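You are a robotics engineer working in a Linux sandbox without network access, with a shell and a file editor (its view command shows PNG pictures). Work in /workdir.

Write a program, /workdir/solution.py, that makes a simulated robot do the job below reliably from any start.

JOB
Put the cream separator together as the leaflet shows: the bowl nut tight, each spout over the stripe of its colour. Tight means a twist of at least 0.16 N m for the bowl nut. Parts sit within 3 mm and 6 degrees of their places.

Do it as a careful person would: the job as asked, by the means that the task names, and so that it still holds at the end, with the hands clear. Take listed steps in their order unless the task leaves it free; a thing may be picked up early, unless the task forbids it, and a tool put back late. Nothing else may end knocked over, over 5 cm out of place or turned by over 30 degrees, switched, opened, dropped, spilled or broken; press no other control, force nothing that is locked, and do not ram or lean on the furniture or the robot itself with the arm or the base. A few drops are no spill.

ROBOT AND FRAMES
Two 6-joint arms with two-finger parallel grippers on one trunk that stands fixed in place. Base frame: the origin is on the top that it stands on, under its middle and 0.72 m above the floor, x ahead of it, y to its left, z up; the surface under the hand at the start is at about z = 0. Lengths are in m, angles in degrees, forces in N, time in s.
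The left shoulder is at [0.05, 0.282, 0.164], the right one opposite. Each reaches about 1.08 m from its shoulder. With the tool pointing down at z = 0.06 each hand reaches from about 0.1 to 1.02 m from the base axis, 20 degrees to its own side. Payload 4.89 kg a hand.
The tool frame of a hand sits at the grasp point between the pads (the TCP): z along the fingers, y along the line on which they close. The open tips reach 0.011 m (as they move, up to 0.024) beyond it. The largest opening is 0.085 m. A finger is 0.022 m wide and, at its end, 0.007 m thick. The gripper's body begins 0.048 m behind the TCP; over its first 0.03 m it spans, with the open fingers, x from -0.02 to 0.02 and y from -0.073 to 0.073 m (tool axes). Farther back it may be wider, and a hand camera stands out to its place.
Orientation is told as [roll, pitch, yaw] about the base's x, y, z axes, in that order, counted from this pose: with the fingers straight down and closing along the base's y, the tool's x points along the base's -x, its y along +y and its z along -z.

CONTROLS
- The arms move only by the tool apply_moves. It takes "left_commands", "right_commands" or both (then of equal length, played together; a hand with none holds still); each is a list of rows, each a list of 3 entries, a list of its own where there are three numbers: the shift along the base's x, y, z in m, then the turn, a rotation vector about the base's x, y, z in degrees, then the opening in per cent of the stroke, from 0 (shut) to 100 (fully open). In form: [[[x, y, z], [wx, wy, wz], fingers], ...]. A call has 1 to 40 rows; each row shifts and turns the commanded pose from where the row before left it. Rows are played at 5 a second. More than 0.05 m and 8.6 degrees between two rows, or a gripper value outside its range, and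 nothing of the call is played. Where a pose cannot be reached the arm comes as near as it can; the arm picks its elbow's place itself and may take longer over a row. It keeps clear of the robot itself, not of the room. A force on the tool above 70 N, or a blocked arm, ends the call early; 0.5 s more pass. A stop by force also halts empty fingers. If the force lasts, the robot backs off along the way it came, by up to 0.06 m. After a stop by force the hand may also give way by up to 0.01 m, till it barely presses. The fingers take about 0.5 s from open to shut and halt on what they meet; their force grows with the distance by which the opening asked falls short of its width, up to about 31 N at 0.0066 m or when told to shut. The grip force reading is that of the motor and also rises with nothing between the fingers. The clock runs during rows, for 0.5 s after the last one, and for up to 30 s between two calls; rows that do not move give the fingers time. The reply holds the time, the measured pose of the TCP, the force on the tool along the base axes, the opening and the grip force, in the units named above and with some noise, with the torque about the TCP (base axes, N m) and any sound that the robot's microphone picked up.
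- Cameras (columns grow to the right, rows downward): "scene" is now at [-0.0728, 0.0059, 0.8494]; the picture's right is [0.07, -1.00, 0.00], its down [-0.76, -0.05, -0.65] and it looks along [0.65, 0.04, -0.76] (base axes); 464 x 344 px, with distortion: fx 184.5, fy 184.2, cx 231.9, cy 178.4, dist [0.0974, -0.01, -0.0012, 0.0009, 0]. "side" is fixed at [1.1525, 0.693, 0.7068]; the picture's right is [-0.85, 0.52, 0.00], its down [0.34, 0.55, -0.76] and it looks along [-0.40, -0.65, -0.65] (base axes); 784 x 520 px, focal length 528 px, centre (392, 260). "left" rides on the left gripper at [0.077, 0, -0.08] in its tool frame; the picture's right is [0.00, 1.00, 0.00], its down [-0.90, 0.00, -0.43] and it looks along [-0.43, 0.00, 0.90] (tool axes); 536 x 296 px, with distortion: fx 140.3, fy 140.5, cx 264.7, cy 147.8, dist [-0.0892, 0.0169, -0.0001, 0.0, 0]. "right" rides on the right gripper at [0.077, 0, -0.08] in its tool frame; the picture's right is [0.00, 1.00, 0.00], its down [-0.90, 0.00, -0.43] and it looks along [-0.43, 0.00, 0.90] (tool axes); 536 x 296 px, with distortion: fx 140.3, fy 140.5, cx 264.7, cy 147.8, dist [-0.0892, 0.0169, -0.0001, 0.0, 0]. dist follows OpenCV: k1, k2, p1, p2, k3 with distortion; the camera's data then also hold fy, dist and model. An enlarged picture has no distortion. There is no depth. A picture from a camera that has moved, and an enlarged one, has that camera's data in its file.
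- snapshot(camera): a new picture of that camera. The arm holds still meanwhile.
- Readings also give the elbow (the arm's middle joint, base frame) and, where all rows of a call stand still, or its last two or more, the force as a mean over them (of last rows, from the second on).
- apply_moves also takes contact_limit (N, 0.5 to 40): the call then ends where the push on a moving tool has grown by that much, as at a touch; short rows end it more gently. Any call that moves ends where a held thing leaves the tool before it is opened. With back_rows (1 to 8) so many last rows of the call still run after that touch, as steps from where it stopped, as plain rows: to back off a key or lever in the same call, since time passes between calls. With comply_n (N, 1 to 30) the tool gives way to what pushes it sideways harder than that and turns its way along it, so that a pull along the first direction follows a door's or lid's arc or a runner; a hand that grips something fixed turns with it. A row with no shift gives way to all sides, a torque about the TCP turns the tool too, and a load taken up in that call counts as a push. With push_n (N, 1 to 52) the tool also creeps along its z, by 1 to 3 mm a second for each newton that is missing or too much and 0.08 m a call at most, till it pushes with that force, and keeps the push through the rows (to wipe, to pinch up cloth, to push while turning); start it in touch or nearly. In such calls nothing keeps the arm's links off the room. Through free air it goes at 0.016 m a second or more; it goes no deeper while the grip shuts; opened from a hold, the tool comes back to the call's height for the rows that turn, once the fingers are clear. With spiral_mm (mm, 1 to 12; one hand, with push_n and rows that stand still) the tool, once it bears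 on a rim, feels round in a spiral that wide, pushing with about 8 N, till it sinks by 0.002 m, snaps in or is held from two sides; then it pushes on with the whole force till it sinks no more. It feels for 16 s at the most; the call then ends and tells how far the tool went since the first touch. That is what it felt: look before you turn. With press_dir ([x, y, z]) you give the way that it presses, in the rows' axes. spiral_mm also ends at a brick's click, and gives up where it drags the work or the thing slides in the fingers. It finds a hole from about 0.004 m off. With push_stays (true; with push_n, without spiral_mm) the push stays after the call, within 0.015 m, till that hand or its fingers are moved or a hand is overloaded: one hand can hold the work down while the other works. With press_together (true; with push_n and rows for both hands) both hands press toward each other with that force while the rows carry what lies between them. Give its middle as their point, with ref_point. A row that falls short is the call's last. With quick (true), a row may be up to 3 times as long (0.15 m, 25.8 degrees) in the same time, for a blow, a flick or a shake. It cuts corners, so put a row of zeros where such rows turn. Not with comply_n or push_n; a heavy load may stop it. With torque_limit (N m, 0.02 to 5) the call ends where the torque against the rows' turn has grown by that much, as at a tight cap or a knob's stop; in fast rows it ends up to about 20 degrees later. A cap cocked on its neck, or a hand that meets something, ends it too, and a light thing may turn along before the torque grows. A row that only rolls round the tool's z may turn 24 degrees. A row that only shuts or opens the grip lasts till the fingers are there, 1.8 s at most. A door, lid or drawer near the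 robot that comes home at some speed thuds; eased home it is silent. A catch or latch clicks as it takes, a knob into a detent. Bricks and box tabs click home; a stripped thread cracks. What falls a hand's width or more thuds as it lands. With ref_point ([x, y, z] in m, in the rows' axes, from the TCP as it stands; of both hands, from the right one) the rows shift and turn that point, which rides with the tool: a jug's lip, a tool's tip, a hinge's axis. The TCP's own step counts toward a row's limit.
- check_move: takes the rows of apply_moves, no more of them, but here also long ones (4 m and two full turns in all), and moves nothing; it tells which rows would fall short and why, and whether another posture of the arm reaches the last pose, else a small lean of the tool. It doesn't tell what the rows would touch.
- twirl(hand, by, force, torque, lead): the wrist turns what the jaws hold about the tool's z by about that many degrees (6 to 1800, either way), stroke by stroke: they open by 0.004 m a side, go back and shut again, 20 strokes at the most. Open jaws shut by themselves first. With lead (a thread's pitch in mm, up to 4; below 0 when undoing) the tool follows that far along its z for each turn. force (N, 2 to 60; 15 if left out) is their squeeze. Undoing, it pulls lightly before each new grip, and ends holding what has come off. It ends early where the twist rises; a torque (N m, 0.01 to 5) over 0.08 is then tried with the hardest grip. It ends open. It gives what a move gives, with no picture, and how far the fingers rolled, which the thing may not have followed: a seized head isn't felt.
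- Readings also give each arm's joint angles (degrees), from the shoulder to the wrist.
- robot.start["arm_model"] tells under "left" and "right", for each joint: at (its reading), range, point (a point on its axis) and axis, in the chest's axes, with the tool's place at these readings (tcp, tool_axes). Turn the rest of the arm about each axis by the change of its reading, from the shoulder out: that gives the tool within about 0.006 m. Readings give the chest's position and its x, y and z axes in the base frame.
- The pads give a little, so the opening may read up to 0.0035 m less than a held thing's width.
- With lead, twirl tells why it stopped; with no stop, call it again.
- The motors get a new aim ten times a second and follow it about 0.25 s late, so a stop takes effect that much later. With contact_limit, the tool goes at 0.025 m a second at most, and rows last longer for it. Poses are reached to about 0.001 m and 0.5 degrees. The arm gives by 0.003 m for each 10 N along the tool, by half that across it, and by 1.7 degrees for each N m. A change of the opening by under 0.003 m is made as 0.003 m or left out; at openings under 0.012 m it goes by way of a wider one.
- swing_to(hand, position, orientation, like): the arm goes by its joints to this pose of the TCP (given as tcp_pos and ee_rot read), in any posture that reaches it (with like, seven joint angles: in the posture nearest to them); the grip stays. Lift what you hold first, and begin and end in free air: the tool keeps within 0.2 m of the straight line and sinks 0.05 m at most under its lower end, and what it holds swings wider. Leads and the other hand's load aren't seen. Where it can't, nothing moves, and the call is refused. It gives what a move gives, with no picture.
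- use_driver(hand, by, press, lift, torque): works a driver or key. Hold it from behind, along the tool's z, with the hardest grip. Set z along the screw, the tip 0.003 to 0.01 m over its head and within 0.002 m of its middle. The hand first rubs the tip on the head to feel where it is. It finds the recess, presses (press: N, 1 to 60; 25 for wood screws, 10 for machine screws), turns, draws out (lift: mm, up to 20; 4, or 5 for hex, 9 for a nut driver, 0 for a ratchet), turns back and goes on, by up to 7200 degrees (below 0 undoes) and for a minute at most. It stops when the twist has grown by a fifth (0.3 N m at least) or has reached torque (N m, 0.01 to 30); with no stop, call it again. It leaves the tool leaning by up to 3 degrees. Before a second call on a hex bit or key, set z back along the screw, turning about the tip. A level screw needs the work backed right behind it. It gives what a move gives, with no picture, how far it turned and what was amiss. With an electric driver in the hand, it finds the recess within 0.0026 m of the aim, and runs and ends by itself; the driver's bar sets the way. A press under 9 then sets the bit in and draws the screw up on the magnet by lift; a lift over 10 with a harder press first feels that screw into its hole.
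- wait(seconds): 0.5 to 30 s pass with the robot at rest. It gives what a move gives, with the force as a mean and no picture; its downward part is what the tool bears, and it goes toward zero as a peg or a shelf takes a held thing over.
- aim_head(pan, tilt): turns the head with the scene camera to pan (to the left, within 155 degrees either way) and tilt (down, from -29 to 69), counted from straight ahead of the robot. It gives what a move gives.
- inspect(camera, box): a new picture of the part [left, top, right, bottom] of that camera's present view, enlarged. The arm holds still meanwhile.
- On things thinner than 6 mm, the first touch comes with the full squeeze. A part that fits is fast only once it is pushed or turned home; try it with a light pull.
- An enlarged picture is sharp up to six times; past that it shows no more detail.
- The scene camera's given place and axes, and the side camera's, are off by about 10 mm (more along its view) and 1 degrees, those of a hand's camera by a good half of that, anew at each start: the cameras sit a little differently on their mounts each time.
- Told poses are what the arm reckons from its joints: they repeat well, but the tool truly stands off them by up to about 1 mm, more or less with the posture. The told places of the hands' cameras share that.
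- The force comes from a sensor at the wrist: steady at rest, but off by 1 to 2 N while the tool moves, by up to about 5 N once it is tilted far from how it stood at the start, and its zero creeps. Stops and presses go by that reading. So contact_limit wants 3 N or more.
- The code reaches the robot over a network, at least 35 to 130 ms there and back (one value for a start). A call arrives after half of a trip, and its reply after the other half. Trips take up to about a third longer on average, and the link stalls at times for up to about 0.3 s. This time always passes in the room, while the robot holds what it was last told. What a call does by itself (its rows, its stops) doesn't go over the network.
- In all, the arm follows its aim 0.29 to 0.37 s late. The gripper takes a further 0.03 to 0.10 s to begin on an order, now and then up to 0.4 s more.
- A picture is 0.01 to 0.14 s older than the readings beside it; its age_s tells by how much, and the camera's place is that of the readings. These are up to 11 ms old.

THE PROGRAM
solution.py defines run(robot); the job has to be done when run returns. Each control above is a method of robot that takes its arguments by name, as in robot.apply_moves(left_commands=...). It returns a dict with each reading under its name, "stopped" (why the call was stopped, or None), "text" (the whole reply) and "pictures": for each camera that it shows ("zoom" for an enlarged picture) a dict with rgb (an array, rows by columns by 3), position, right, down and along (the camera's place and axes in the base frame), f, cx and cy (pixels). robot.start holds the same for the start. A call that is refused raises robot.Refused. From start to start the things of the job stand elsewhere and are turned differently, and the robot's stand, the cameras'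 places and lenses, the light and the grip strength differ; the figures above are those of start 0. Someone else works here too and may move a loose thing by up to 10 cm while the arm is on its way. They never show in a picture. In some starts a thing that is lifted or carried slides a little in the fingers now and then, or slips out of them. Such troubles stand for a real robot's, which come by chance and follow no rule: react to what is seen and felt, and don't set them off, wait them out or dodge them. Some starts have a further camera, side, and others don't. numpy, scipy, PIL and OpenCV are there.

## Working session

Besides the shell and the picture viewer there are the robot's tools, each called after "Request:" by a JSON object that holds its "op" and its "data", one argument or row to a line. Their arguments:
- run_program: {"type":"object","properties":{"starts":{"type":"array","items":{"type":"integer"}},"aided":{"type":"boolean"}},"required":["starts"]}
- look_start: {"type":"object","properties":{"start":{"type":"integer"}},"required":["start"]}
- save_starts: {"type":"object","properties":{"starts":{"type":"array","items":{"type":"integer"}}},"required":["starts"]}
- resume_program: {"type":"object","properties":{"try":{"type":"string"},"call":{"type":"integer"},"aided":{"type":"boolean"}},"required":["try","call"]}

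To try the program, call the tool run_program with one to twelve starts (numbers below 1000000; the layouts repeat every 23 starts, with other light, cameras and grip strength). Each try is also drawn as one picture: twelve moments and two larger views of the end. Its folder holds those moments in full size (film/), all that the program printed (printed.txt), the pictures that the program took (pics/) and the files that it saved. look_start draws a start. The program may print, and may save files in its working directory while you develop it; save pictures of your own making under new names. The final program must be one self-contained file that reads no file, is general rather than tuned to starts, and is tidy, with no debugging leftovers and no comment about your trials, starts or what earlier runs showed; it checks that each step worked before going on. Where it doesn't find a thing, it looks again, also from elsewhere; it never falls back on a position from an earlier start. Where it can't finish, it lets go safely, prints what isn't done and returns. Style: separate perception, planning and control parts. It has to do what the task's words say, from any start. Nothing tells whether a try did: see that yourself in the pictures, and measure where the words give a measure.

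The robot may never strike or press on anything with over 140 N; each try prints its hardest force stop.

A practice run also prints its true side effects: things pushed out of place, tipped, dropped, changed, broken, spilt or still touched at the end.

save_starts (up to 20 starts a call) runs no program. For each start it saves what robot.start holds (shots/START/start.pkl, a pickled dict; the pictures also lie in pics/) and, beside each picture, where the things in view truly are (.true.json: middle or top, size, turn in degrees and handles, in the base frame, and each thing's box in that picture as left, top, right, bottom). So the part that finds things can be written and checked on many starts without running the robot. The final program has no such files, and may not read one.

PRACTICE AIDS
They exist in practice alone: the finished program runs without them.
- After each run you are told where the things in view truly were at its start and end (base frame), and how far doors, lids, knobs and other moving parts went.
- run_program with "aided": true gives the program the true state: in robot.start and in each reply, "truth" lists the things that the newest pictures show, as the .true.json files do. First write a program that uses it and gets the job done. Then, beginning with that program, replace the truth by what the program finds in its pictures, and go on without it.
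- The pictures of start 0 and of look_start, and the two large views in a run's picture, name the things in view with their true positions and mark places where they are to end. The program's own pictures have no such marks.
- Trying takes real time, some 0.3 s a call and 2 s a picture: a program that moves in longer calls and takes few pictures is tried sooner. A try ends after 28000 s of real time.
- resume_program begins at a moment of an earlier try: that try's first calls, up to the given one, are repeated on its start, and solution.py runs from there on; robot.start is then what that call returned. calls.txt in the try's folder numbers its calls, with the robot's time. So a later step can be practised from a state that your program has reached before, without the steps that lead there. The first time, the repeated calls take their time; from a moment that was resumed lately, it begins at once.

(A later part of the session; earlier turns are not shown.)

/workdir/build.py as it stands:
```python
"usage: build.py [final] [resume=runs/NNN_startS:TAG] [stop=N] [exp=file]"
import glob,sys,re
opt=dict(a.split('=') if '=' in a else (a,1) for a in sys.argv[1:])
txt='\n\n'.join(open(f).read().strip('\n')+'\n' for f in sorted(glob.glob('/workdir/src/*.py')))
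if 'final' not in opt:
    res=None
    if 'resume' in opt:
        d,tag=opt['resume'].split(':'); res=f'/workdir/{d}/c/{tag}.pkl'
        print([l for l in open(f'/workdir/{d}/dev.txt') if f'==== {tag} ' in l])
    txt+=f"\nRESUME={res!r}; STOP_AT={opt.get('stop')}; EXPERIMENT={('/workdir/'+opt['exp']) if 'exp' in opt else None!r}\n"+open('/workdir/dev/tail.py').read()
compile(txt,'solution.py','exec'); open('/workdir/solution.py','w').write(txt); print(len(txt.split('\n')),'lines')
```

View /workdir/tmp/a.png

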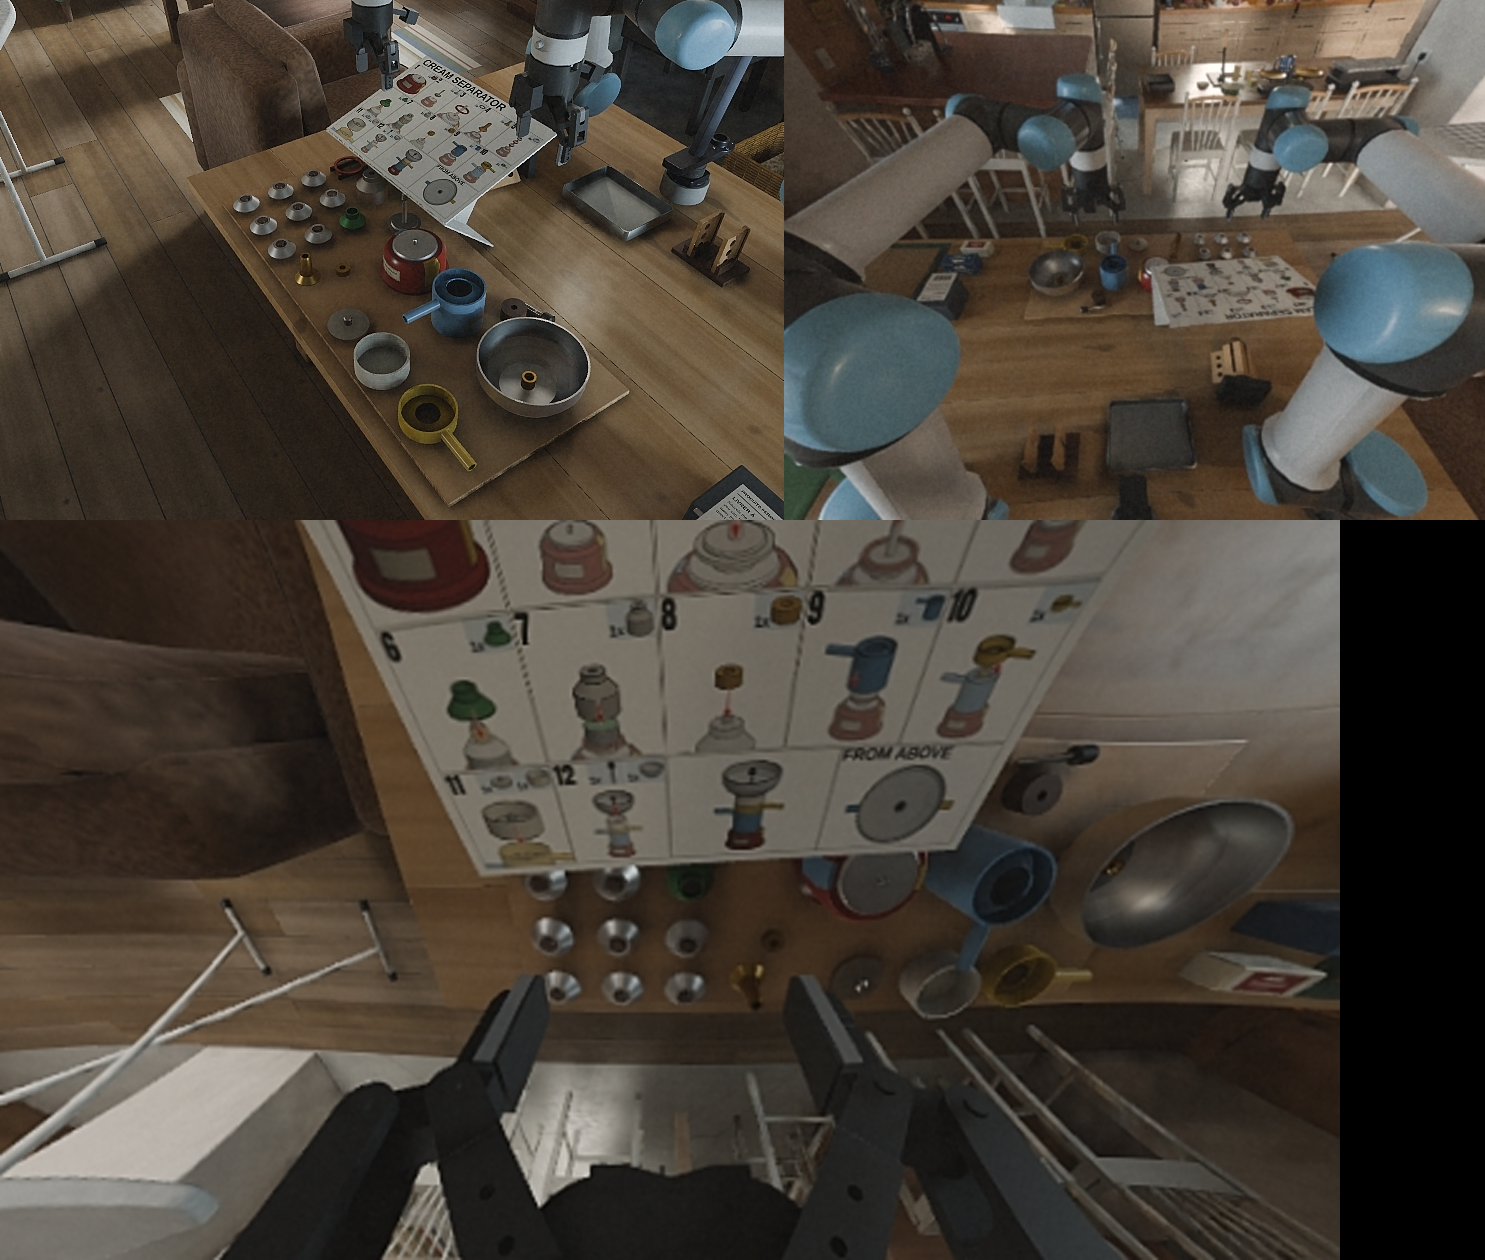

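```bash
cd /workdir && sleep 400; tail -n +7 tmp/u4_0.txt; python3 build.py
```

```text
020_start33 [ 0.72 -0.11] ring [MOVE bowl hood r y0>0 p0 c0.0,0.0 to [-0.09 -0.12 -0.  ]] r y90>105 p-48 c0.0,1.7 r0.1 10s | hood r y15>15 p-0 c0.0,0.0 r0.0 1s | TIGHT ('left', array([-48.,  75.,   0.])) 0s | float l y-45>-45 p28 c0.0,0.0 r0.0 2s | stopper l y-11>-15 p-22>55 c0.8,0.0 r0.8 1s
020_start34 [ 0.72 -0.11] ring [MOVE bowl hood r y0>0 p0 c0.0,0.0 to [-0.09 -0.12 -0.  ]] r y90>105 p-48 c0.0,1.7 r0.1 11s | hood r y15>15 p-0 c0.0,0.0 r0.0 1s | nut [MOVE bowl nut r y30>30 p12 c0.0,0.0 to [-0.09 -0.06 -0.  ]] r y30>30 p-0 c0.1,0.0 r0.1 2s | TIGHT ('left', array([-12.,  75.,  -0.])) 0s | float l y-45>-45 p28 c0.0,0.0 r0.0 2s | stopper l y-122>-90 p-29>55 c0.0,0.0 r0.0 1s
020_start36 [ 0.72 -0.01] ring r y-90>-75 p-48 c0.0,1.7 r0.0 2s | hood r y15>15 p0 c0.0,0.0 r0.0 1s | TIGHT ('left', array([-48.,  75.,   0.])) 0s | float l y-45>-45 p20 c0.0,0.0 r0.0 2s | stopper l y-60>-60 p45 c0.0,0.0 r0.0 1s
020_start37 [ 0.72 -0.11] ring r y75>105 p-48 c0.7,1.7 r0.8 1s | hood r y0>0 p0 c0.0,0.0 r0.0 1s | TIGHT ('right', array([60., 77.,  0.])) 0s | float l y-45>-45 p28 c0.0,0.0 r0.0 2s | stopper l y53>30 p-30>45 c0.0,0.0 r0.0 1s
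020_start40 [ 0.72 -0.16] ring r y75>90 p-48 c0.8,1.7 r0.9 1s | hood r y0>0 p-0 c0.0,0.0 r0.0 1s | TIGHT ('left', array([-24.,  75.,   0.])) 0s | spout [EARLY rinf stopper l y-53>0 p6>-5 c0.7,0.1] r y60>-30 p-20 c0.0,0.5 r0.0 21s | float l y-45>-45 p28 c0.0,0.0 r0.6 2s | stopper l y0>75 p30>-55 c0.0,0.0 r0.0 1s
2210 lines
```

Request:
{"op": "run_program", "data": {
  "starts": [53,56,57,39,47,48,49,50,54,55,59,61],
  "aided": true
}}

```text
start 53: the program ran to its end; ended at 964 s after 510 calls; force stops 0; side effects: none; picture: runs/024_start53/film.png
truly, at the start (base frame, m): bowl foot middle [0.651, -0.21, 0.058], turned 90.0 degrees; brass distributor middle [0.906, -0.175, 0.039], turned 90.0 degrees; cone disc middle [0.921, -0.435, 0.03], turned 90.0 degrees; cone disc middle [0.921, -0.345, 0.03], turned 90.0 degrees; rubber ring middle [0.656, -0.435, 0.025], turned 90.0 degrees; cone disc middle [0.921, -0.255, 0.03], turned 90.0 degrees; cone disc middle [0.836, -0.435, 0.03], turned 90.0 degrees; cone disc middle [0.836, -0.345, 0.03], turned 90.0 degrees; bowl hood middle [0.656, -0.32, 0.042], turned 90.0 degrees; cone disc middle [0.836, -0.255, 0.03], turned 90.0 degrees; cone disc middle [0.751, -0.435, 0.03], turned 90.0 degrees; cone disc middle [0.751, -0.345, 0.03], turned 90.0 degrees; milk tank middle [0.693, 0.378, 0.05], turned 5.0 degrees; green top cone middle [0.751, -0.255, 0.036], turned 90.0 degrees; blue milk spout middle [0.76, 0.089, 0.053], turned 0.0 degrees; tap stopper middle [0.6, -0.096, 0.018], turned 127.0 degrees
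truly, at the end (base frame, m): bowl foot middle [0.72, -0.061, 0.134], turned 88.0 degrees; brass distributor middle [0.72, -0.061, 0.135], turned 88.0 degrees; cone disc middle [0.719, -0.061, 0.138], turned 86.0 degrees; cone disc middle [0.72, -0.062, 0.129], turned 86.0 degrees; rubber ring middle [0.72, -0.061, 0.104], turned 113.0 degrees; cone disc middle [0.72, -0.061, 0.119], turned 87.0 degrees; cone disc middle [0.72, -0.062, 0.135], turned 86.0 degrees; cone disc middle [0.72, -0.061, 0.125], turned 86.0 degrees; bowl hood middle [0.72, -0.062, 0.139], turned 87.0 degrees; cone disc middle [0.721, -0.061, 0.116], turned 88.0 degrees; cone disc middle [0.72, -0.062, 0.132], turned 86.0 degrees; cone disc middle [0.72, -0.061, 0.122], turned 86.0 degrees; milk tank middle [0.72, -0.061, 0.266], turned -55.0 degrees; green top cone middle [0.72, -0.061, 0.147], turned 79.0 degrees; blue milk spout middle [0.721, -0.095, 0.123], turned -89.0 degrees; tap stopper middle [0.72, -0.061, 0.278], turned 56.0 degrees
fitting the bowl foot: the bowl foot is not where it was
The separator is together.
dev: 510 calls, 964 s, cpu 163

start 56: the program ran to its end; ended at 1014 s after 569 calls; force stops 0; side effects: none; picture: runs/024_start56/film.png
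truly, at the start (base frame, m): bowl foot middle [0.651, -0.261, 0.058], turned 90.0 degrees; brass distributor middle [0.848, -0.224, 0.039], turned 112.0 degrees; cone disc middle [0.921, -0.485, 0.03], turned 90.0 degrees; cone disc middle [0.921, -0.395, 0.03], turned 90.0 degrees; rubber ring middle [0.656, -0.485, 0.025], turned 90.0 degrees; cone disc middle [0.921, -0.305, 0.03], turned 90.0 degrees; cone disc middle [0.836, -0.485, 0.03], turned 90.0 degrees; cone disc middle [0.836, -0.395, 0.03], turned 90.0 degrees; bowl hood middle [0.648, -0.387, 0.042], turned -148.0 degrees; cone disc middle [0.836, -0.305, 0.03], turned 90.0 degrees; cone disc middle [0.751, -0.485, 0.03], turned 90.0 degrees; cone disc middle [0.751, -0.395, 0.03], turned 90.0 degrees; milk tank middle [0.711, 0.322, 0.05], turned 123.0 degrees; green top cone middle [0.751, -0.305, 0.036], turned 90.0 degrees; blue milk spout middle [0.698, 0.044, 0.053], turned -168.0 degrees; tap stopper middle [0.579, 0.151, 0.016], turned 76.0 degrees
truly, at the end (base frame, m): bowl foot middle [0.72, -0.109, 0.134], turned 88.0 degrees; brass distributor middle [0.72, -0.109, 0.135], turned 110.0 degrees; cone disc middle [0.719, -0.108, 0.138], turned 88.0 degrees; cone disc middle [0.72, -0.108, 0.129], turned 87.0 degrees; rubber ring middle [0.721, -0.11, 0.104], turned 102.0 degrees; cone disc middle [0.719, -0.109, 0.119], turned 87.0 degrees; cone disc middle [0.719, -0.108, 0.135], turned 88.0 degrees; cone disc middle [0.72, -0.108, 0.125], turned 87.0 degrees; bowl hood middle [0.721, -0.109, 0.139], turned -144.0 degrees; cone disc middle [0.719, -0.109, 0.116], turned 83.0 degrees; cone disc middle [0.719, -0.108, 0.132], turned 117.0 degrees; cone disc middle [0.72, -0.109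, 0.122], turned 87.0 degrees; milk tank middle [0.721, -0.11, 0.266], turned 57.0 degrees; green top cone middle [0.72, -0.108, 0.147], turned 82.0 degrees; blue milk spout middle [0.72, -0.144, 0.123], turned -89.0 degrees; tap stopper middle [0.721, -0.11, 0.278], turned 64.0 degrees
fitting the rubber ring: it slipped out of the fingers
fitting the yellow spout: it slipped out of the fingers
fitting the milk tank: it slipped out of the fingers
fitting the stopper: the stopper is not where it was
The separator is together.
dev: 569 calls, 1014 s, cpu 201

start 57: the program ran to its end; ended at 982 s after 526 calls; force stops 0; side effects: none; picture: runs/024_start57/film.png
truly, at the start (base frame, m): bowl foot middle [0.651, -0.261, 0.058], turned 90.0 degrees; brass distributor middle [0.838, -0.188, 0.039], turned 101.0 degrees; cone disc middle [0.921, -0.485, 0.03], turned 90.0 degrees; cone disc middle [0.921, -0.395, 0.03], turned 90.0 degrees; rubber ring middle [0.656, -0.486, 0.025], turned 90.0 degrees; cone disc middle [0.921, -0.305, 0.03], turned 90.0 degrees; cone disc middle [0.836, -0.485, 0.03], turned 90.0 degrees; cone disc middle [0.836, -0.395, 0.03], turned 90.0 degrees; bowl hood middle [0.668, -0.369, 0.042], turned -170.0 degrees; cone disc middle [0.836, -0.305, 0.03], turned 90.0 degrees; cone disc middle [0.751, -0.485, 0.03], turned 90.0 degrees; cone disc middle [0.751, -0.395, 0.03], turned 90.0 degrees; milk tank middle [0.709, 0.293, 0.05], turned 6.0 degrees; green top cone middle [0.751, -0.305, 0.036], turned 90.0 degrees; blue milk spout middle [0.75, 0.048, 0.053], turned 168.0 degrees; tap stopper middle [0.592, -0.007, 0.019], turned -31.0 degrees
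truly, at the end (base frame, m): bowl foot middle [0.72, -0.111, 0.134], turned 88.0 degrees; brass distributor middle [0.72, -0.111, 0.135], turned 99.0 degrees; cone disc middle [0.72, -0.111, 0.138], turned 88.0 degrees; cone disc middle [0.719, -0.11, 0.129], turned 87.0 degrees; rubber ring middle [0.721, -0.11, 0.104], turned 101.0 degrees; cone disc middle [0.72, -0.111, 0.119], turned 89.0 degrees; cone disc middle [0.72, -0.111, 0.135], turned 87.0 degrees; cone disc middle [0.719, -0.111, 0.125], turned 88.0 degrees; bowl hood middle [0.72, -0.112, 0.139], turned -170.0 degrees; cone disc middle [0.72, -0.111, 0.116], turned 89.0 degrees; cone disc middle [0.719, -0.111, 0.132], turned 116.0 degrees; cone disc middle [0.719, -0.111, 0.122], turned 88.0 degrees; milk tank middle [0.722, -0.11, 0.266], turned -24.0 degrees; green top cone middle [0.72, -0.111, 0.147], turned 87.0 degrees; blue milk spout middle [0.722, -0.145, 0.123], turned -87.0 degrees; tap stopper middle [0.722, -0.11, 0.278], turned -100.0 degrees
fitting the bowl nut: the bowl nut is not where it was
fitting the bowl nut: the stopper has been moved
The separator is together.
dev: 526 calls, 982 s, cpu 183

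start 39: the program ran to its end; ended at 953 s after 500 calls; force stops 0; side effects: none; picture: runs/024_start39/film.png
truly, at the start (base frame, m): bowl foot middle [0.718, -0.344, 0.058], turned 90.0 degrees; brass distributor middle [0.902, -0.315, 0.039], turned -13.0 degrees; cone disc middle [0.971, -0.585, 0.03], turned 90.0 degrees; cone disc middle [0.971, -0.495, 0.03], turned 90.0 degrees; rubber ring middle [0.706, -0.585, 0.025], turned 90.0 degrees; cone disc middle [0.971, -0.405, 0.03], turned 90.0 degrees; cone disc middle [0.886, -0.585, 0.03], turned 90.0 degrees; cone disc middle [0.886, -0.495, 0.03], turned 90.0 degrees; bowl hood middle [0.706, -0.471, 0.042], turned 90.0 degrees; cone disc middle [0.886, -0.405, 0.03], turned 90.0 degrees; cone disc middle [0.801, -0.585, 0.03], turned 90.0 degrees; cone disc middle [0.801, -0.495, 0.03], turned 90.0 degrees; milk tank middle [0.714, 0.195, 0.05], turned -91.0 degrees; green top cone middle [0.801, -0.405, 0.036], turned 90.0 degrees; blue milk spout middle [0.81, -0.061, 0.053], turned 0.0 degrees; tap stopper middle [0.644, -0.078, 0.019], turned 169.0 degrees
truly, at the end (base frame, m): bowl foot middle [0.771, -0.211, 0.134], turned 89.0 degrees; brass distributor middle [0.77, -0.211, 0.135], turned -15.0 degrees; cone disc middle [0.77, -0.211, 0.138], turned 89.0 degrees; cone disc middle [0.77, -0.212, 0.129], turned 89.0 degrees; rubber ring middle [0.772, -0.212, 0.104], turned 92.0 degrees; cone disc middle [0.77, -0.211, 0.119], turned 93.0 degrees; cone disc middle [0.77, -0.211, 0.135], turned 89.0 degrees; cone disc middle [0.77, -0.212, 0.125], turned 89.0 degrees; bowl hood middle [0.772, -0.212, 0.139], turned 90.0 degrees; cone disc middle [0.77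, -0.212, 0.116], turned 90.0 degrees; cone disc middle [0.77, -0.211, 0.132], turned 89.0 degrees; cone disc middle [0.77, -0.212, 0.122], turned 89.0 degrees; milk tank middle [0.771, -0.21, 0.266], turned -92.0 degrees; green top cone middle [0.771, -0.212, 0.147], turned 89.0 degrees; blue milk spout middle [0.77, -0.244, 0.123], turned -90.0 degrees; tap stopper middle [0.771, -0.21, 0.278], turned 45.0 degrees
fitting the bowl foot: the bowl foot is not where it was
The separator is together.
dev: 500 calls, 953 s, cpu 152

start 47: the program ran to its end; ended at 981 s after 540 calls; force stops 0; side effects: none; picture: runs/024_start47/film.png
truly, at the start (base frame, m): bowl foot middle [0.701, -0.36, 0.058], turned 90.0 degrees; brass distributor middle [0.963, -0.299, 0.039], turned 48.0 degrees; cone disc middle [0.971, -0.585, 0.03], turned 90.0 degrees; cone disc middle [0.971, -0.495, 0.03], turned 90.0 degrees; rubber ring middle [0.706, -0.585, 0.025], turned 90.0 degrees; cone disc middle [0.971, -0.405, 0.03], turned 90.0 degrees; cone disc middle [0.886, -0.585, 0.03], turned 90.0 degrees; cone disc middle [0.886, -0.495, 0.03], turned 90.0 degrees; bowl hood middle [0.721, -0.478, 0.042], turned -87.0 degrees; cone disc middle [0.886, -0.405, 0.03], turned 90.0 degrees; cone disc middle [0.801, -0.585, 0.03], turned 90.0 degrees; cone disc middle [0.801, -0.495, 0.03], turned 90.0 degrees; milk tank middle [0.701, 0.205, 0.05], turned -116.0 degrees; green top cone middle [0.801, -0.405, 0.036], turned 90.0 degrees; blue milk spout middle [0.81, -0.061, 0.053], turned 0.0 degrees; tap stopper middle [0.616, -0.017, 0.014], turned 149.0 degrees
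truly, at the end (base frame, m): bowl foot middle [0.771, -0.21, 0.134], turned 86.0 degrees; brass distributor middle [0.77, -0.21, 0.135], turned 44.0 degrees; cone disc middle [0.77, -0.21, 0.138], turned 87.0 degrees; cone disc middle [0.77, -0.211, 0.129], turned 87.0 degrees; rubber ring middle [0.772, -0.21, 0.104], turned 91.0 degrees; cone disc middle [0.77, -0.211, 0.119], turned 87.0 degrees; cone disc middle [0.771, -0.211, 0.135], turned 87.0 degrees; cone disc middle [0.77, -0.211, 0.125], turned 87.0 degrees; bowl hood middle [0.771, -0.21, 0.139], turned -85.0 degrees; cone disc middle [0.77, -0.211, 0.116], turned 89.0 degrees; cone disc middle [0.77, -0.211, 0.132], turned 87.0 degrees; cone disc middle [0.77, -0.211, 0.122], turned 87.0 degrees; milk tank middle [0.769, -0.211, 0.266], turned -116.0 degrees; green top cone middle [0.77, -0.21, 0.147], turned 87.0 degrees; blue milk spout middle [0.771, -0.245, 0.123], turned -90.0 degrees; tap stopper middle [0.77, -0.211, 0.278], turned 176.0 degrees
The separator is together.
dev: 540 calls, 981 s, cpu 164

start 48: the program ran to its end; ended at 991 s after 578 calls; force stops 0; side effects: none; picture: runs/024_start48/film.png
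truly, at the start (base frame, m): bowl foot middle [0.651, -0.261, 0.058], turned 90.0 degrees; brass distributor middle [0.906, -0.226, 0.039], turned 90.0 degrees; cone disc middle [0.921, -0.486, 0.03], turned 90.0 degrees; cone disc middle [0.921, -0.396, 0.03], turned 90.0 degrees; rubber ring middle [0.656, -0.486, 0.025], turned 90.0 degrees; cone disc middle [0.921, -0.306, 0.03], turned 90.0 degrees; cone disc middle [0.836, -0.486, 0.03], turned 90.0 degrees; cone disc middle [0.836, -0.396, 0.03], turned 90.0 degrees; bowl hood middle [0.656, -0.371, 0.042], turned 90.0 degrees; cone disc middle [0.836, -0.306, 0.03], turned 90.0 degrees; cone disc middle [0.751, -0.486, 0.03], turned 90.0 degrees; cone disc middle [0.751, -0.396, 0.03], turned 90.0 degrees; milk tank middle [0.721, 0.234, 0.05], turned 90.0 degrees; green top cone middle [0.751, -0.306, 0.036], turned 90.0 degrees; blue milk spout middle [0.761, 0.039, 0.053], turned 0.0 degrees; tap stopper middle [0.589, 0.157, 0.017], turned 112.0 degrees
truly, at the end (base frame, m): bowl foot middle [0.721, -0.11, 0.134], turned 86.0 degrees; brass distributor middle [0.72, -0.109, 0.135], turned 87.0 degrees; cone disc middle [0.72, -0.109, 0.138], turned 87.0 degrees; cone disc middle [0.72, -0.109, 0.129], turned 86.0 degrees; rubber ring middle [0.721, -0.111, 0.104], turned 112.0 degrees; cone disc middle [0.72, -0.11, 0.119], turned 86.0 degrees; cone disc middle [0.72, -0.109, 0.135], turned 87.0 degrees; cone disc middle [0.72, -0.109, 0.125], turned 86.0 degrees; bowl hood middle [0.721, -0.109, 0.139], turned 89.0 degrees; cone disc middle [0.721, -0.11, 0.116], turned 88.0 degrees; cone disc middle [0.72, -0.109, 0.132], turned 102.0 degrees; cone disc middle [0.72, -0.11, 0.122], turned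 86.0 degrees; milk tank middle [0.721, 0.235, 0.05], turned 90.0 degrees; green top cone middle [0.72, -0.109, 0.147], turned 80.0 degrees; blue milk spout middle [0.722, -0.145, 0.123], turned -89.0 degrees; tap stopper middle [0.589, 0.156, 0.017], turned 112.0 degrees
fitting the yellow spout: it is not in sight
fitting the yellow spout: it is not in sight
fitting the yellow spout: it is not in sight
fitting the yellow spout: it is not in sight
fitting the yellow spout: it is not in sight
fitting the yellow spout: it is not in sight
fitting the yellow spout: it is not in sight
fitting the yellow spout: it is not in sight
fitting the yellow spout: it is not in sight
Giving up: fitting the yellow spout failed again and again
Not done: the yellow spout is not fitted; the float chamber is not fitted; the float is not fitted; the milk tank is not fitted; the stopper is not fitted.
dev: 578 calls, 990 s, cpu 197

start 49: the program ran to its end; ended at 888 s after 504 calls; force stops 0; side effects: none; picture: runs/024_start49/film.png
truly, at the start (base frame, m): bowl foot middle [0.651, -0.211, 0.058], turned 90.0 degrees; brass distributor middle [0.854, -0.177, 0.039], turned -105.0 degrees; cone disc middle [0.921, -0.435, 0.03], turned 90.0 degrees; cone disc middle [0.921, -0.345, 0.03], turned 90.0 degrees; rubber ring middle [0.656, -0.435, 0.025], turned 90.0 degrees; cone disc middle [0.921, -0.255, 0.03], turned 90.0 degrees; cone disc middle [0.836, -0.435, 0.03], turned 90.0 degrees; cone disc middle [0.836, -0.345, 0.03], turned 90.0 degrees; bowl hood middle [0.658, -0.303, 0.042], turned 103.0 degrees; cone disc middle [0.836, -0.255, 0.03], turned 90.0 degrees; cone disc middle [0.751, -0.435, 0.03], turned 90.0 degrees; cone disc middle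 [0.751, -0.345, 0.03], turned 90.0 degrees; milk tank middle [0.689, 0.373, 0.05], turned -84.0 degrees; green top cone middle [0.751, -0.255, 0.036], turned 90.0 degrees; blue milk spout middle [0.76, 0.089, 0.053], turned 0.0 degrees; tap stopper middle [0.597, 0.204, 0.018], turned 50.0 degrees
truly, at the end (base frame, m): bowl foot middle [0.721, -0.061, 0.134], turned 87.0 degrees; brass distributor middle [0.721, -0.06, 0.135], turned -108.0 degrees; cone disc middle [0.721, -0.06, 0.138], turned 87.0 degrees; cone disc middle [0.721, -0.06, 0.129], turned 87.0 degrees; rubber ring middle [0.721, -0.06, 0.104], turned 114.0 degrees; cone disc middle [0.721, -0.061, 0.119], turned 86.0 degrees; cone disc middle [0.721, -0.06, 0.135], turned 87.0 degrees; cone disc middle [0.721, -0.06, 0.125], turned 87.0 degrees; bowl hood middle [0.721, -0.06, 0.139], turned 101.0 degrees; cone disc middle [0.721, -0.061, 0.116], turned 86.0 degrees; cone disc middle [0.721, -0.06, 0.132], turned 87.0 degrees; cone disc middle [0.721, -0.06, 0.122], turned 101.0 degrees; milk tank middle [0.72, -0.061, 0.266], turned -144.0 degrees; green top cone middle [0.721, -0.06, 0.147], turned 87.0 degrees; blue milk spout middle [0.722, -0.096, 0.123], turned -90.0 degrees; tap stopper middle [0.72, -0.06, 0.278], turned 35.0 degrees
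The separator is together.
dev: 504 calls, 888 s, cpu 153

start 50: the program ran to its end; ended at 892 s after 510 calls; force stops 0; side effects: none; picture: runs/024_start50/film.png
truly, at the start (base frame, m): bowl foot middle [0.651, -0.26, 0.058], turned 90.0 degrees; brass distributor middle [0.844, -0.141, 0.039], turned 164.0 degrees; cone disc middle [0.921, -0.485, 0.03], turned 90.0 degrees; cone disc middle [0.921, -0.395, 0.03], turned 90.0 degrees; rubber ring middle [0.656, -0.485, 0.025], turned 90.0 degrees; cone disc middle [0.921, -0.305, 0.03], turned 90.0 degrees; cone disc middle [0.836, -0.485, 0.03], turned 90.0 degrees; cone disc middle [0.836, -0.395, 0.03], turned 90.0 degrees; bowl hood middle [0.656, -0.37, 0.042], turned 90.0 degrees; cone disc middle [0.836, -0.305, 0.03], turned 90.0 degrees; cone disc middle [0.751, -0.485, 0.03], turned 90.0 degrees; cone disc middle [0.751, -0.395, 0.03], turned 90.0 degrees; milk tank middle [0.708, 0.309, 0.05], turned 95.0 degrees; green top cone middle [0.751, -0.305, 0.036], turned 90.0 degrees; blue milk spout middle [0.761, 0.039, 0.053], turned 0.0 degrees; tap stopper middle [0.604, 0.035, 0.019], turned -129.0 degrees
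truly, at the end (base frame, m): bowl foot middle [0.721, -0.111, 0.134], turned 86.0 degrees; brass distributor middle [0.721, -0.111, 0.135], turned 160.0 degrees; cone disc middle [0.721, -0.11, 0.138], turned 86.0 degrees; cone disc middle [0.72, -0.111, 0.129], turned 86.0 degrees; rubber ring middle [0.721, -0.112, 0.104], turned 115.0 degrees; cone disc middle [0.72, -0.111, 0.119], turned 86.0 degrees; cone disc middle [0.721, -0.11, 0.135], turned 104.0 degrees; cone disc middle [0.72, -0.111, 0.125], turned 86.0 degrees; bowl hood middle [0.722, -0.112, 0.139], turned 87.0 degrees; cone disc middle [0.72, -0.111, 0.116], turned 86.0 degrees; cone disc middle [0.72, -0.11, 0.132], turned 101.0 degrees; cone disc middle [0.72, -0.111, 0.122], turned 86.0 degrees; milk tank middle [0.721, -0.11, 0.266], turned 21.0 degrees; green top cone middle [0.721, -0.111, 0.147], turned 94.0 degrees; blue milk spout middle [0.722, -0.145, 0.123], turned -89.0 degrees; tap stopper middle [0.721, -0.111, 0.278], turned 124.0 degrees
The separator is together.
dev: 510 calls, 892 s, cpu 158

start 54: the program ran to its end; ended at 1079 s after 599 calls; force stops 0; side effects: none; picture: runs/024_start54/film.png
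truly, at the start (base frame, m): bowl foot middle [0.651, -0.211, 0.058], turned 90.0 degrees; brass distributor middle [0.88, -0.169, 0.039], turned -27.0 degrees; cone disc middle [0.921, -0.436, 0.03], turned 90.0 degrees; cone disc middle [0.921, -0.346, 0.03], turned 90.0 degrees; rubber ring middle [0.656, -0.436, 0.025], turned 90.0 degrees; cone disc middle [0.921, -0.256, 0.03], turned 90.0 degrees; cone disc middle [0.836, -0.436, 0.03], turned 90.0 degrees; cone disc middle [0.836, -0.346, 0.03], turned 90.0 degrees; bowl hood middle [0.656, -0.321, 0.042], turned 90.0 degrees; cone disc middle [0.836, -0.256, 0.03], turned 90.0 degrees; cone disc middle [0.751, -0.436, 0.03], turned 90.0 degrees; cone disc middle [0.751, -0.346, 0.03], turned 90.0 degrees; milk tank middle [0.654, 0.316, 0.05], turned -141.0 degrees; green top cone middle [0.751, -0.256, 0.036], turned 90.0 degrees; blue milk spout middle [0.76, 0.089, 0.053], turned 0.0 degrees; tap stopper middle [0.554, 0.07, 0.009], turned -4.0 degrees
truly, at the end (base frame, m): bowl foot middle [0.721, -0.06, 0.134], turned 88.0 degrees; brass distributor middle [0.72, -0.06, 0.135], turned -30.0 degrees; cone disc middle [0.72, -0.06, 0.138], turned 89.0 degrees; cone disc middle [0.72, -0.06, 0.129], turned 86.0 degrees; rubber ring middle [0.721, -0.059, 0.104], turned 113.0 degrees; cone disc middle [0.72, -0.06, 0.119], turned 90.0 degrees; cone disc middle [0.72, -0.06, 0.135], turned 87.0 degrees; cone disc middle [0.72, -0.061, 0.125], turned 88.0 degrees; bowl hood middle [0.721, -0.06, 0.139], turned 90.0 degrees; cone disc middle [0.72, -0.061, 0.116], turned 89.0 degrees; cone disc middle [0.72, -0.061, 0.132], turned 91.0 degrees; cone disc middle [0.72, -0.06, 0.122], turned 90.0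 degrees; milk tank middle [0.722, -0.061, 0.266], turned -141.0 degrees; green top cone middle [0.72, -0.06, 0.147], turned 80.0 degrees; blue milk spout middle [0.721, -0.096, 0.123], turned -89.0 degrees; tap stopper middle [0.721, -0.061, 0.278], turned 170.0 degrees
fitting the float: it does not sit right
fitting the float: it is not in sight
The separator is together.
dev: 599 calls, 1078 s, cpu 178

start 55: the program ran to its end; ended at 940 s after 523 calls; force stops 0; side effects: none; picture: runs/024_start55/film.png
truly, at the start (base frame, m): bowl foot middle [0.701, -0.361, 0.058], turned 90.0 degrees; brass distributor middle [0.955, -0.309, 0.039], turned -99.0 degrees; cone disc middle [0.971, -0.585, 0.03], turned 90.0 degrees; cone disc middle [0.971, -0.495, 0.03], turned 90.0 degrees; rubber ring middle [0.706, -0.586, 0.025], turned 90.0 degrees; cone disc middle [0.971, -0.405, 0.03], turned 90.0 degrees; cone disc middle [0.886, -0.585, 0.03], turned 90.0 degrees; cone disc middle [0.886, -0.495, 0.03], turned 90.0 degrees; bowl hood middle [0.706, -0.471, 0.042], turned 90.0 degrees; cone disc middle [0.886, -0.405, 0.03], turned 90.0 degrees; cone disc middle [0.801, -0.586, 0.03], turned 90.0 degrees; cone disc middle [0.801, -0.496, 0.03], turned 90.0 degrees; milk tank middle [0.712, 0.203, 0.05], turned -78.0 degrees; green top cone middle [0.801, -0.406, 0.036], turned 90.0 degrees; blue milk spout middle [0.787, -0.027, 0.053], turned 14.0 degrees; tap stopper middle [0.662, -0.15, 0.019], turned -171.0 degrees
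truly, at the end (base frame, m): bowl foot middle [0.771, -0.21, 0.134], turned 88.0 degrees; brass distributor middle [0.772, -0.21, 0.135], turned -101.0 degrees; cone disc middle [0.772, -0.21, 0.138], turned 87.0 degrees; cone disc middle [0.772, -0.211, 0.129], turned 88.0 degrees; rubber ring middle [0.772, -0.21, 0.104], turned 91.0 degrees; cone disc middle [0.772, -0.211, 0.119], turned 88.0 degrees; cone disc middle [0.772, -0.21, 0.135], turned 87.0 degrees; cone disc middle [0.772, -0.211, 0.125], turned 88.0 degrees; bowl hood middle [0.773, -0.21, 0.139], turned 90.0 degrees; cone disc middle [0.772, -0.211, 0.116], turned 88.0 degrees; cone disc middle [0.771, -0.211, 0.132], turned 86.0 degrees; cone disc middle [0.772, -0.211, 0.122], turned 88.0 degrees; milk tank middle [0.772, -0.209, 0.266], turned -78.0 degrees; green top cone middle [0.772, -0.211, 0.147], turned 87.0 degrees; blue milk spout middle [0.773, -0.245, 0.123], turned -89.0 degrees; tap stopper middle [0.772, -0.209, 0.278], turned 121.0 degrees
fitting the milk tank: the milk tank is not where it was
The separator is together.
dev: 523 calls, 940 s, cpu 158

start 59: the program ran to its end; ended at 876 s after 484 calls; force stops 0; side effects: none; picture: runs/024_start59/film.png
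truly, at the start (base frame, m): bowl foot middle [0.651, -0.161, 0.058], turned 90.0 degrees; brass distributor middle [0.817, -0.132, 0.039], turned -84.0 degrees; cone disc middle [0.921, -0.385, 0.03], turned 90.0 degrees; cone disc middle [0.921, -0.295, 0.03], turned 90.0 degrees; rubber ring middle [0.656, -0.385, 0.025], turned 90.0 degrees; cone disc middle [0.921, -0.205, 0.03], turned 90.0 degrees; cone disc middle [0.836, -0.385, 0.03], turned 90.0 degrees; cone disc middle [0.836, -0.295, 0.03], turned 90.0 degrees; bowl hood middle [0.656, -0.271, 0.042], turned 90.0 degrees; cone disc middle [0.836, -0.205, 0.03], turned 90.0 degrees; cone disc middle [0.751, -0.385, 0.03], turned 90.0 degrees; cone disc middle [0.751, -0.295, 0.03], turned 90.0 degrees; milk tank middle [0.71, 0.43, 0.05], turned 168.0 degrees; green top cone middle [0.751, -0.205, 0.036], turned 90.0 degrees; blue milk spout middle [0.76, 0.139, 0.053], turned 0.0 degrees; tap stopper middle [0.537, 0.03, 0.042], turned -133.0 degrees
truly, at the end (base frame, m): bowl foot middle [0.721, -0.011, 0.134], turned 89.0 degrees; brass distributor middle [0.72, -0.012, 0.135], turned -85.0 degrees; cone disc middle [0.72, -0.012, 0.138], turned 89.0 degrees; cone disc middle [0.72, -0.013, 0.129], turned 88.0 degrees; rubber ring middle [0.72, -0.011, 0.104], turned 103.0 degrees; cone disc middle [0.72, -0.013, 0.119], turned 88.0 degrees; cone disc middle [0.72, -0.012, 0.135], turned 89.0 degrees; cone disc middle [0.72, -0.012, 0.125], turned 88.0 degrees; bowl hood middle [0.721, -0.012, 0.139], turned 103.0 degrees; cone disc middle [0.72, -0.013, 0.116], turned 88.0 degrees; cone disc middle [0.72, -0.013, 0.132], turned 88.0 degrees; cone disc middle [0.72, -0.012, 0.122], turned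 88.0 degrees; milk tank middle [0.723, -0.009, 0.266], turned 155.0 degrees; green top cone middle [0.719, -0.012, 0.147], turned 80.0 degrees; blue milk spout middle [0.724, -0.045, 0.123], turned -86.0 degrees; tap stopper middle [0.723, -0.009, 0.278], turned -134.0 degrees
fitting the bowl hood: it slipped out of the fingers
The separator is together.
dev: 484 calls, 876 s, cpu 143

start 61: the program ran to its end; ended at 967 s after 538 calls; force stops 0; side effects: none; picture: runs/024_start61/film.png
truly, at the start (base frame, m): bowl foot middle [0.701, -0.361, 0.058], turned 90.0 degrees; brass distributor middle [0.926, -0.332, 0.039], turned 163.0 degrees; cone disc middle [0.971, -0.586, 0.03], turned 90.0 degrees; cone disc middle [0.971, -0.496, 0.03], turned 90.0 degrees; rubber ring middle [0.706, -0.586, 0.025], turned 90.0 degrees; cone disc middle [0.971, -0.406, 0.03], turned 90.0 degrees; cone disc middle [0.886, -0.586, 0.03], turned 90.0 degrees; cone disc middle [0.886, -0.496, 0.03], turned 90.0 degrees; bowl hood middle [0.711, -0.459, 0.042], turned -171.0 degrees; cone disc middle [0.886, -0.406, 0.03], turned 90.0 degrees; cone disc middle [0.801, -0.586, 0.03], turned 90.0 degrees; cone disc middle [0.801, -0.496, 0.03], turned 90.0 degrees; milk tank middle [0.737, 0.153, 0.05], turned -87.0 degrees; green top cone middle [0.801, -0.406, 0.036], turned 90.0 degrees; blue milk spout middle [0.81, -0.061, 0.053], turned 0.0 degrees; tap stopper middle [0.653, -0.202, 0.018], turned 130.0 degrees
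truly, at the end (base frame, m): bowl foot middle [0.771, -0.211, 0.134], turned 86.0 degrees; brass distributor middle [0.77, -0.211, 0.135], turned 160.0 degrees; cone disc middle [0.77, -0.211, 0.138], turned 87.0 degrees; cone disc middle [0.77, -0.211, 0.129], turned 87.0 degrees; rubber ring middle [0.77, -0.211, 0.104], turned 90.0 degrees; cone disc middle [0.77, -0.211, 0.119], turned 86.0 degrees; cone disc middle [0.77, -0.211, 0.135], turned 87.0 degrees; cone disc middle [0.77, -0.211, 0.125], turned 86.0 degrees; bowl hood middle [0.772, -0.211, 0.139], turned -168.0 degrees; cone disc middle [0.77, -0.211, 0.116], turned 87.0 degrees; cone disc middle [0.77, -0.211, 0.132], turned 87.0 degrees; cone disc middle [0.77, -0.211, 0.122], turned 85.0 degrees; milk tank middle [0.77, -0.21, 0.266], turned -93.0 degrees; green top cone middle [0.77, -0.211, 0.147], turned 87.0 degrees; blue milk spout middle [0.77, -0.245, 0.123], turned -92.0 degrees; tap stopper middle [0.771, -0.21, 0.278], turned 26.0 degrees
The separator is together.
dev: 538 calls, 967 s, cpu 157
```

```bash
cd /workdir; grep -h take_stock runs/024*/dev.txt | cut -c1-200; python3 dev/sum.py '024_start59' 'spout|chamber|tank|float|stopper'; python3 dev/sum.py '024_start54' 'float'; python3 dev/sum.py '024_start57' 'spout'
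```

```text
  49   90.8 take_stock stripes [np.int64(270), np.int64(90)] missing [] furniture (-514.7,-169.8,-10.0) (-195.3,-153.6,-11.0) stopper (643.8,-77.4,18.4)85 [58.0s]
  49   86.3 take_stock stripes [np.int64(270), np.int64(90)] missing [] furniture (-515.7,-169.1,-10.0) (-204.4,-135.2,-11.0) stopper (616.1,-16.4,14.7)95 [53.6s]
  49   85.8 take_stock stripes [np.int64(270), np.int64(91)] missing ['yellow spout'] furniture (-516.8,-168.3,-10.0) (-187.8,-171.3,-11.0) stopper (588.9,156.8,18.5)82 [56.9s]
  49   83.7 take_stock stripes [np.int64(270), np.int64(90)] missing [] furniture (-515.9,-170.1,-10.0) (-185.7,-192.5,-11.0) stopper (597.4,205.4,17.1)85 [57.5s]
  49   83.5 take_stock stripes [np.int64(271), np.int64(90)] missing [] furniture (-515.2,-172.0,-10.0) (-193.5,-179.0,-11.0) stopper (600.8,34.1,17.4)85 [59.3s]
  49   86.9 take_stock stripes [np.int64(271), np.int64(90)] missing [] furniture (-515.3,-170.5,-10.0) (-185.5,-193.6,-11.0) stopper (599.2,-97.0,18.9)84 [61.3s]
  49   85.2 take_stock stripes [np.int64(270), np.int64(90)] missing [] furniture (-516.5,-170.2,-10.0) (-168.7,-186.4,-11.0) stopper (552.5,70.8,7.9)85 [59.6s]
  49   86.7 take_stock stripes [np.int64(270), np.int64(90)] missing [] furniture (-514.9,-169.6,-10.0) (-182.8,-154.9,-11.0) stopper (662.3,-149.5,19.2)85 [58.0s]
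  49   84.0 take_stock stripes [np.int64(270), np.int64(90)] missing [] furniture (-515.8,-169.6,-10.0) (-171.4,-137.0,-11.0) stopper (579.4,151.0,15.5)79 [57.2s]
  49   85.1 take_stock stripes [np.int64(271), np.int64(90)] missing [] furniture (-515.3,-169.5,-10.0) (-177.3,-228.0,-11.0) stopper (592.9,-5.5,18.8)85 [55.8s]
  49   84.8 take_stock stripes [np.int64(270), np.int64(89)] missing [] furniture (-516.3,-170.1,-10.0) (-180.8,-235.9,-11.0) stopper (535.3,29.0,40.6)0 [52.6s]
  49   87.2 take_stock stripes [np.int64(270), np.int64(90)] missing [] furniture (-515.4,-168.8,-10.0) (-196.7,-231.6,-11.0) stopper (651.9,-201.6,18.6)84 [56.7s]
## 024_start59
14 blue spout   46s l 30/-10>-60 H.75(-1.5,0.3,-0.2)a0.5 H.67(-3.6,2.6,-5.4)a3.0 S.64(0.8,-1.1,-1.9) H.78(-0.2,-0.3,-0.6)a0.3 S.59(-0.2,0.6,-1.8) ^ =L145 .78(0.6,-0.2,-1.0)t0.1 yaw-89.7 T(1.9,0.1,0.8)t0
15 yellow spou  30s l -70/-10>-61 H.77(-0.6,-1.1,-4.0)a2.8 H.74(-0.1,0.1,0.4)a0.1 S.65(0.1,-0.1,-0.2) ^ =L151 .72(0.0,-0.1,-1.4)t1.0 yaw89.4
16 float chamb  32s l 75/-20>60 H.61(-1.2,-0.4,2.7)a1.8 H.77(0.8,-1.7,-1.3)a2.1 S.79(0.0,-0.3,-0.2) H.77(-0.1,-0.2,0.2)a0.1 S.82(-0.3,-0.4,-0.1) ^ =L160 .74(-0.2,-0.3,-0.9)t0.2
17 float        29s l -45/20>-45 H.56(-0.5,-0.7,0.8)a0.2 H.77(0.5,0.2,-0.2)a0.1 S.76(0.2,0.6,-1.2) ^ =L166 .83(0.7,-0.2,-0.9)t0.2
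18 milk tank    36s l 60/18>45 S.67(-0.4,-0.2,-1.2) H.42(-3.0,-2.8,-1.9)a3.3 H.50(-5.4,-4.0,-8.8)a21.8 H.42(3.0,1.1,-2.0)a0.1 H.47(2.1,2.0,-0.9)a1.3 H.40(0.9,-0.6,-0.7)a0.7 H.49(-0.1,0.0,0.1)a0.1 ^ =L176 .49(2.3,1.2,-0.6)t0.2 T(0.7,1.6,0.4)t0
19 stopper      36s l -60/45>-60 H.86(1.2,0.1,-0.2)a1.0 H.86(-0.2,-0.5,0.2)a0.2 S.61(2.5,2.8,-0.5) H.81(-0.2,-0.3,0.2)a0.2 S.62(-0.0,-0.2,-0.4) ^ =L184 .67(0.5,0.4,-0.4)t0.4 T(0.1,0.0,0.8)t0
## 024_start54
16 float chamb  51s l 75/-20>60 H.73(0.0,-1.1,1.1)a2.0 H.69(0.1,-0.0,0.2)a0.0 S.57(-0.1,-1.2,-1.3) ^ H.73(-0.1,0.2,-0.1)a0.1 H.68(0.3,-0.3,-0.2)a0.2 S.60(0.4,0.2,-1.4) ^ H.72(-0.3,0.4,0.2)a0.1 H.70(0.1,-0.2,-0.1)a0.1 S.51(-1.1,1.3,-0.2) H.70(0.1,-0.2,-0.0)a0.1 S.65(0.7,-1.3,-1.8) ^ H.70(0.2,-0.1,0.3)a0.1 H.68(-0.4,0.4,-0.1)a0.1 S.61(0.9,0.7,1.9) ^ H.69(-0.1,-0.2,0.1)a0.1 H.69(0.3,-0.1,0.0)a0.1 S.73(-0.2,-0.7,0.1) ^ =L195 .70(0.5,-0.8,-1.1)t0.4
17 float       153s r 30/-1>30 H.50(0.3,0.3,0.6)a0.1 H.79(0.1,-0.2,0.3)a0.1 S.68(0.9,-1.0,-1.2) =L201 .13(-2.4,-0.0,12.9)t0.5 =L202 .28(2.3,2.3,2.4)t1.2 =L203 .14(-0.9,-1.1,7.8)t0.3 =L204 .12(-0.9,-1.2,7.8)t0.4 ! it does not sit right =L205 .31(2.2,2.2,2.3)t1.2 =L206 .23(2.1,2.1,2.4)t1.2 ! it is not in sight =L210 .32(2.2,2.1,2.4)t1.2 =L211 .24(2.2,2.1,2.5)t1.2 H.57(-0.2,1.0,-0.1)a0.8 H.63(-0.4,0.0,0.4)a0.2 S.62(-0.2,1.9,-1.4) H.56(0.1,0.1,-0.2)a0.0 S.61(-0.1,0.2,-1.5) ^ =L220 .69(0.1,-0.9,-0.8)t0.2
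## 024_start57
14 blue spout   81s r -27/-10>76 RELAY ^ H.61(1.9,0.1,0.1)a0.8 H.64(-0.3,-0.8,-0.4)a0.3 S.60(0.6,0.4,-1.1) ^ =L168 .72(0.3,-0.5,-1.1)t0.4 yaw-88.7 T(0.7,0.4,0.7)t0
15 yellow spou  38s l 60/-20>60 H.69(0.6,-2.3,0.4)a4.1 H.66(0.7,-0.8,-0.9)a1.5 S.70(0.8,0.5,-2.1) H.69(0.5,-0.5,-1.1)a1.0 S.68(0.1,0.1,-1.8) H.68(-1.8,1.3,2.9)a2.6 S.67(-0.3,-0.1,-2.0) =L179 .68(0.2,-0.3,-1.7)t1.0 yaw89.0
```

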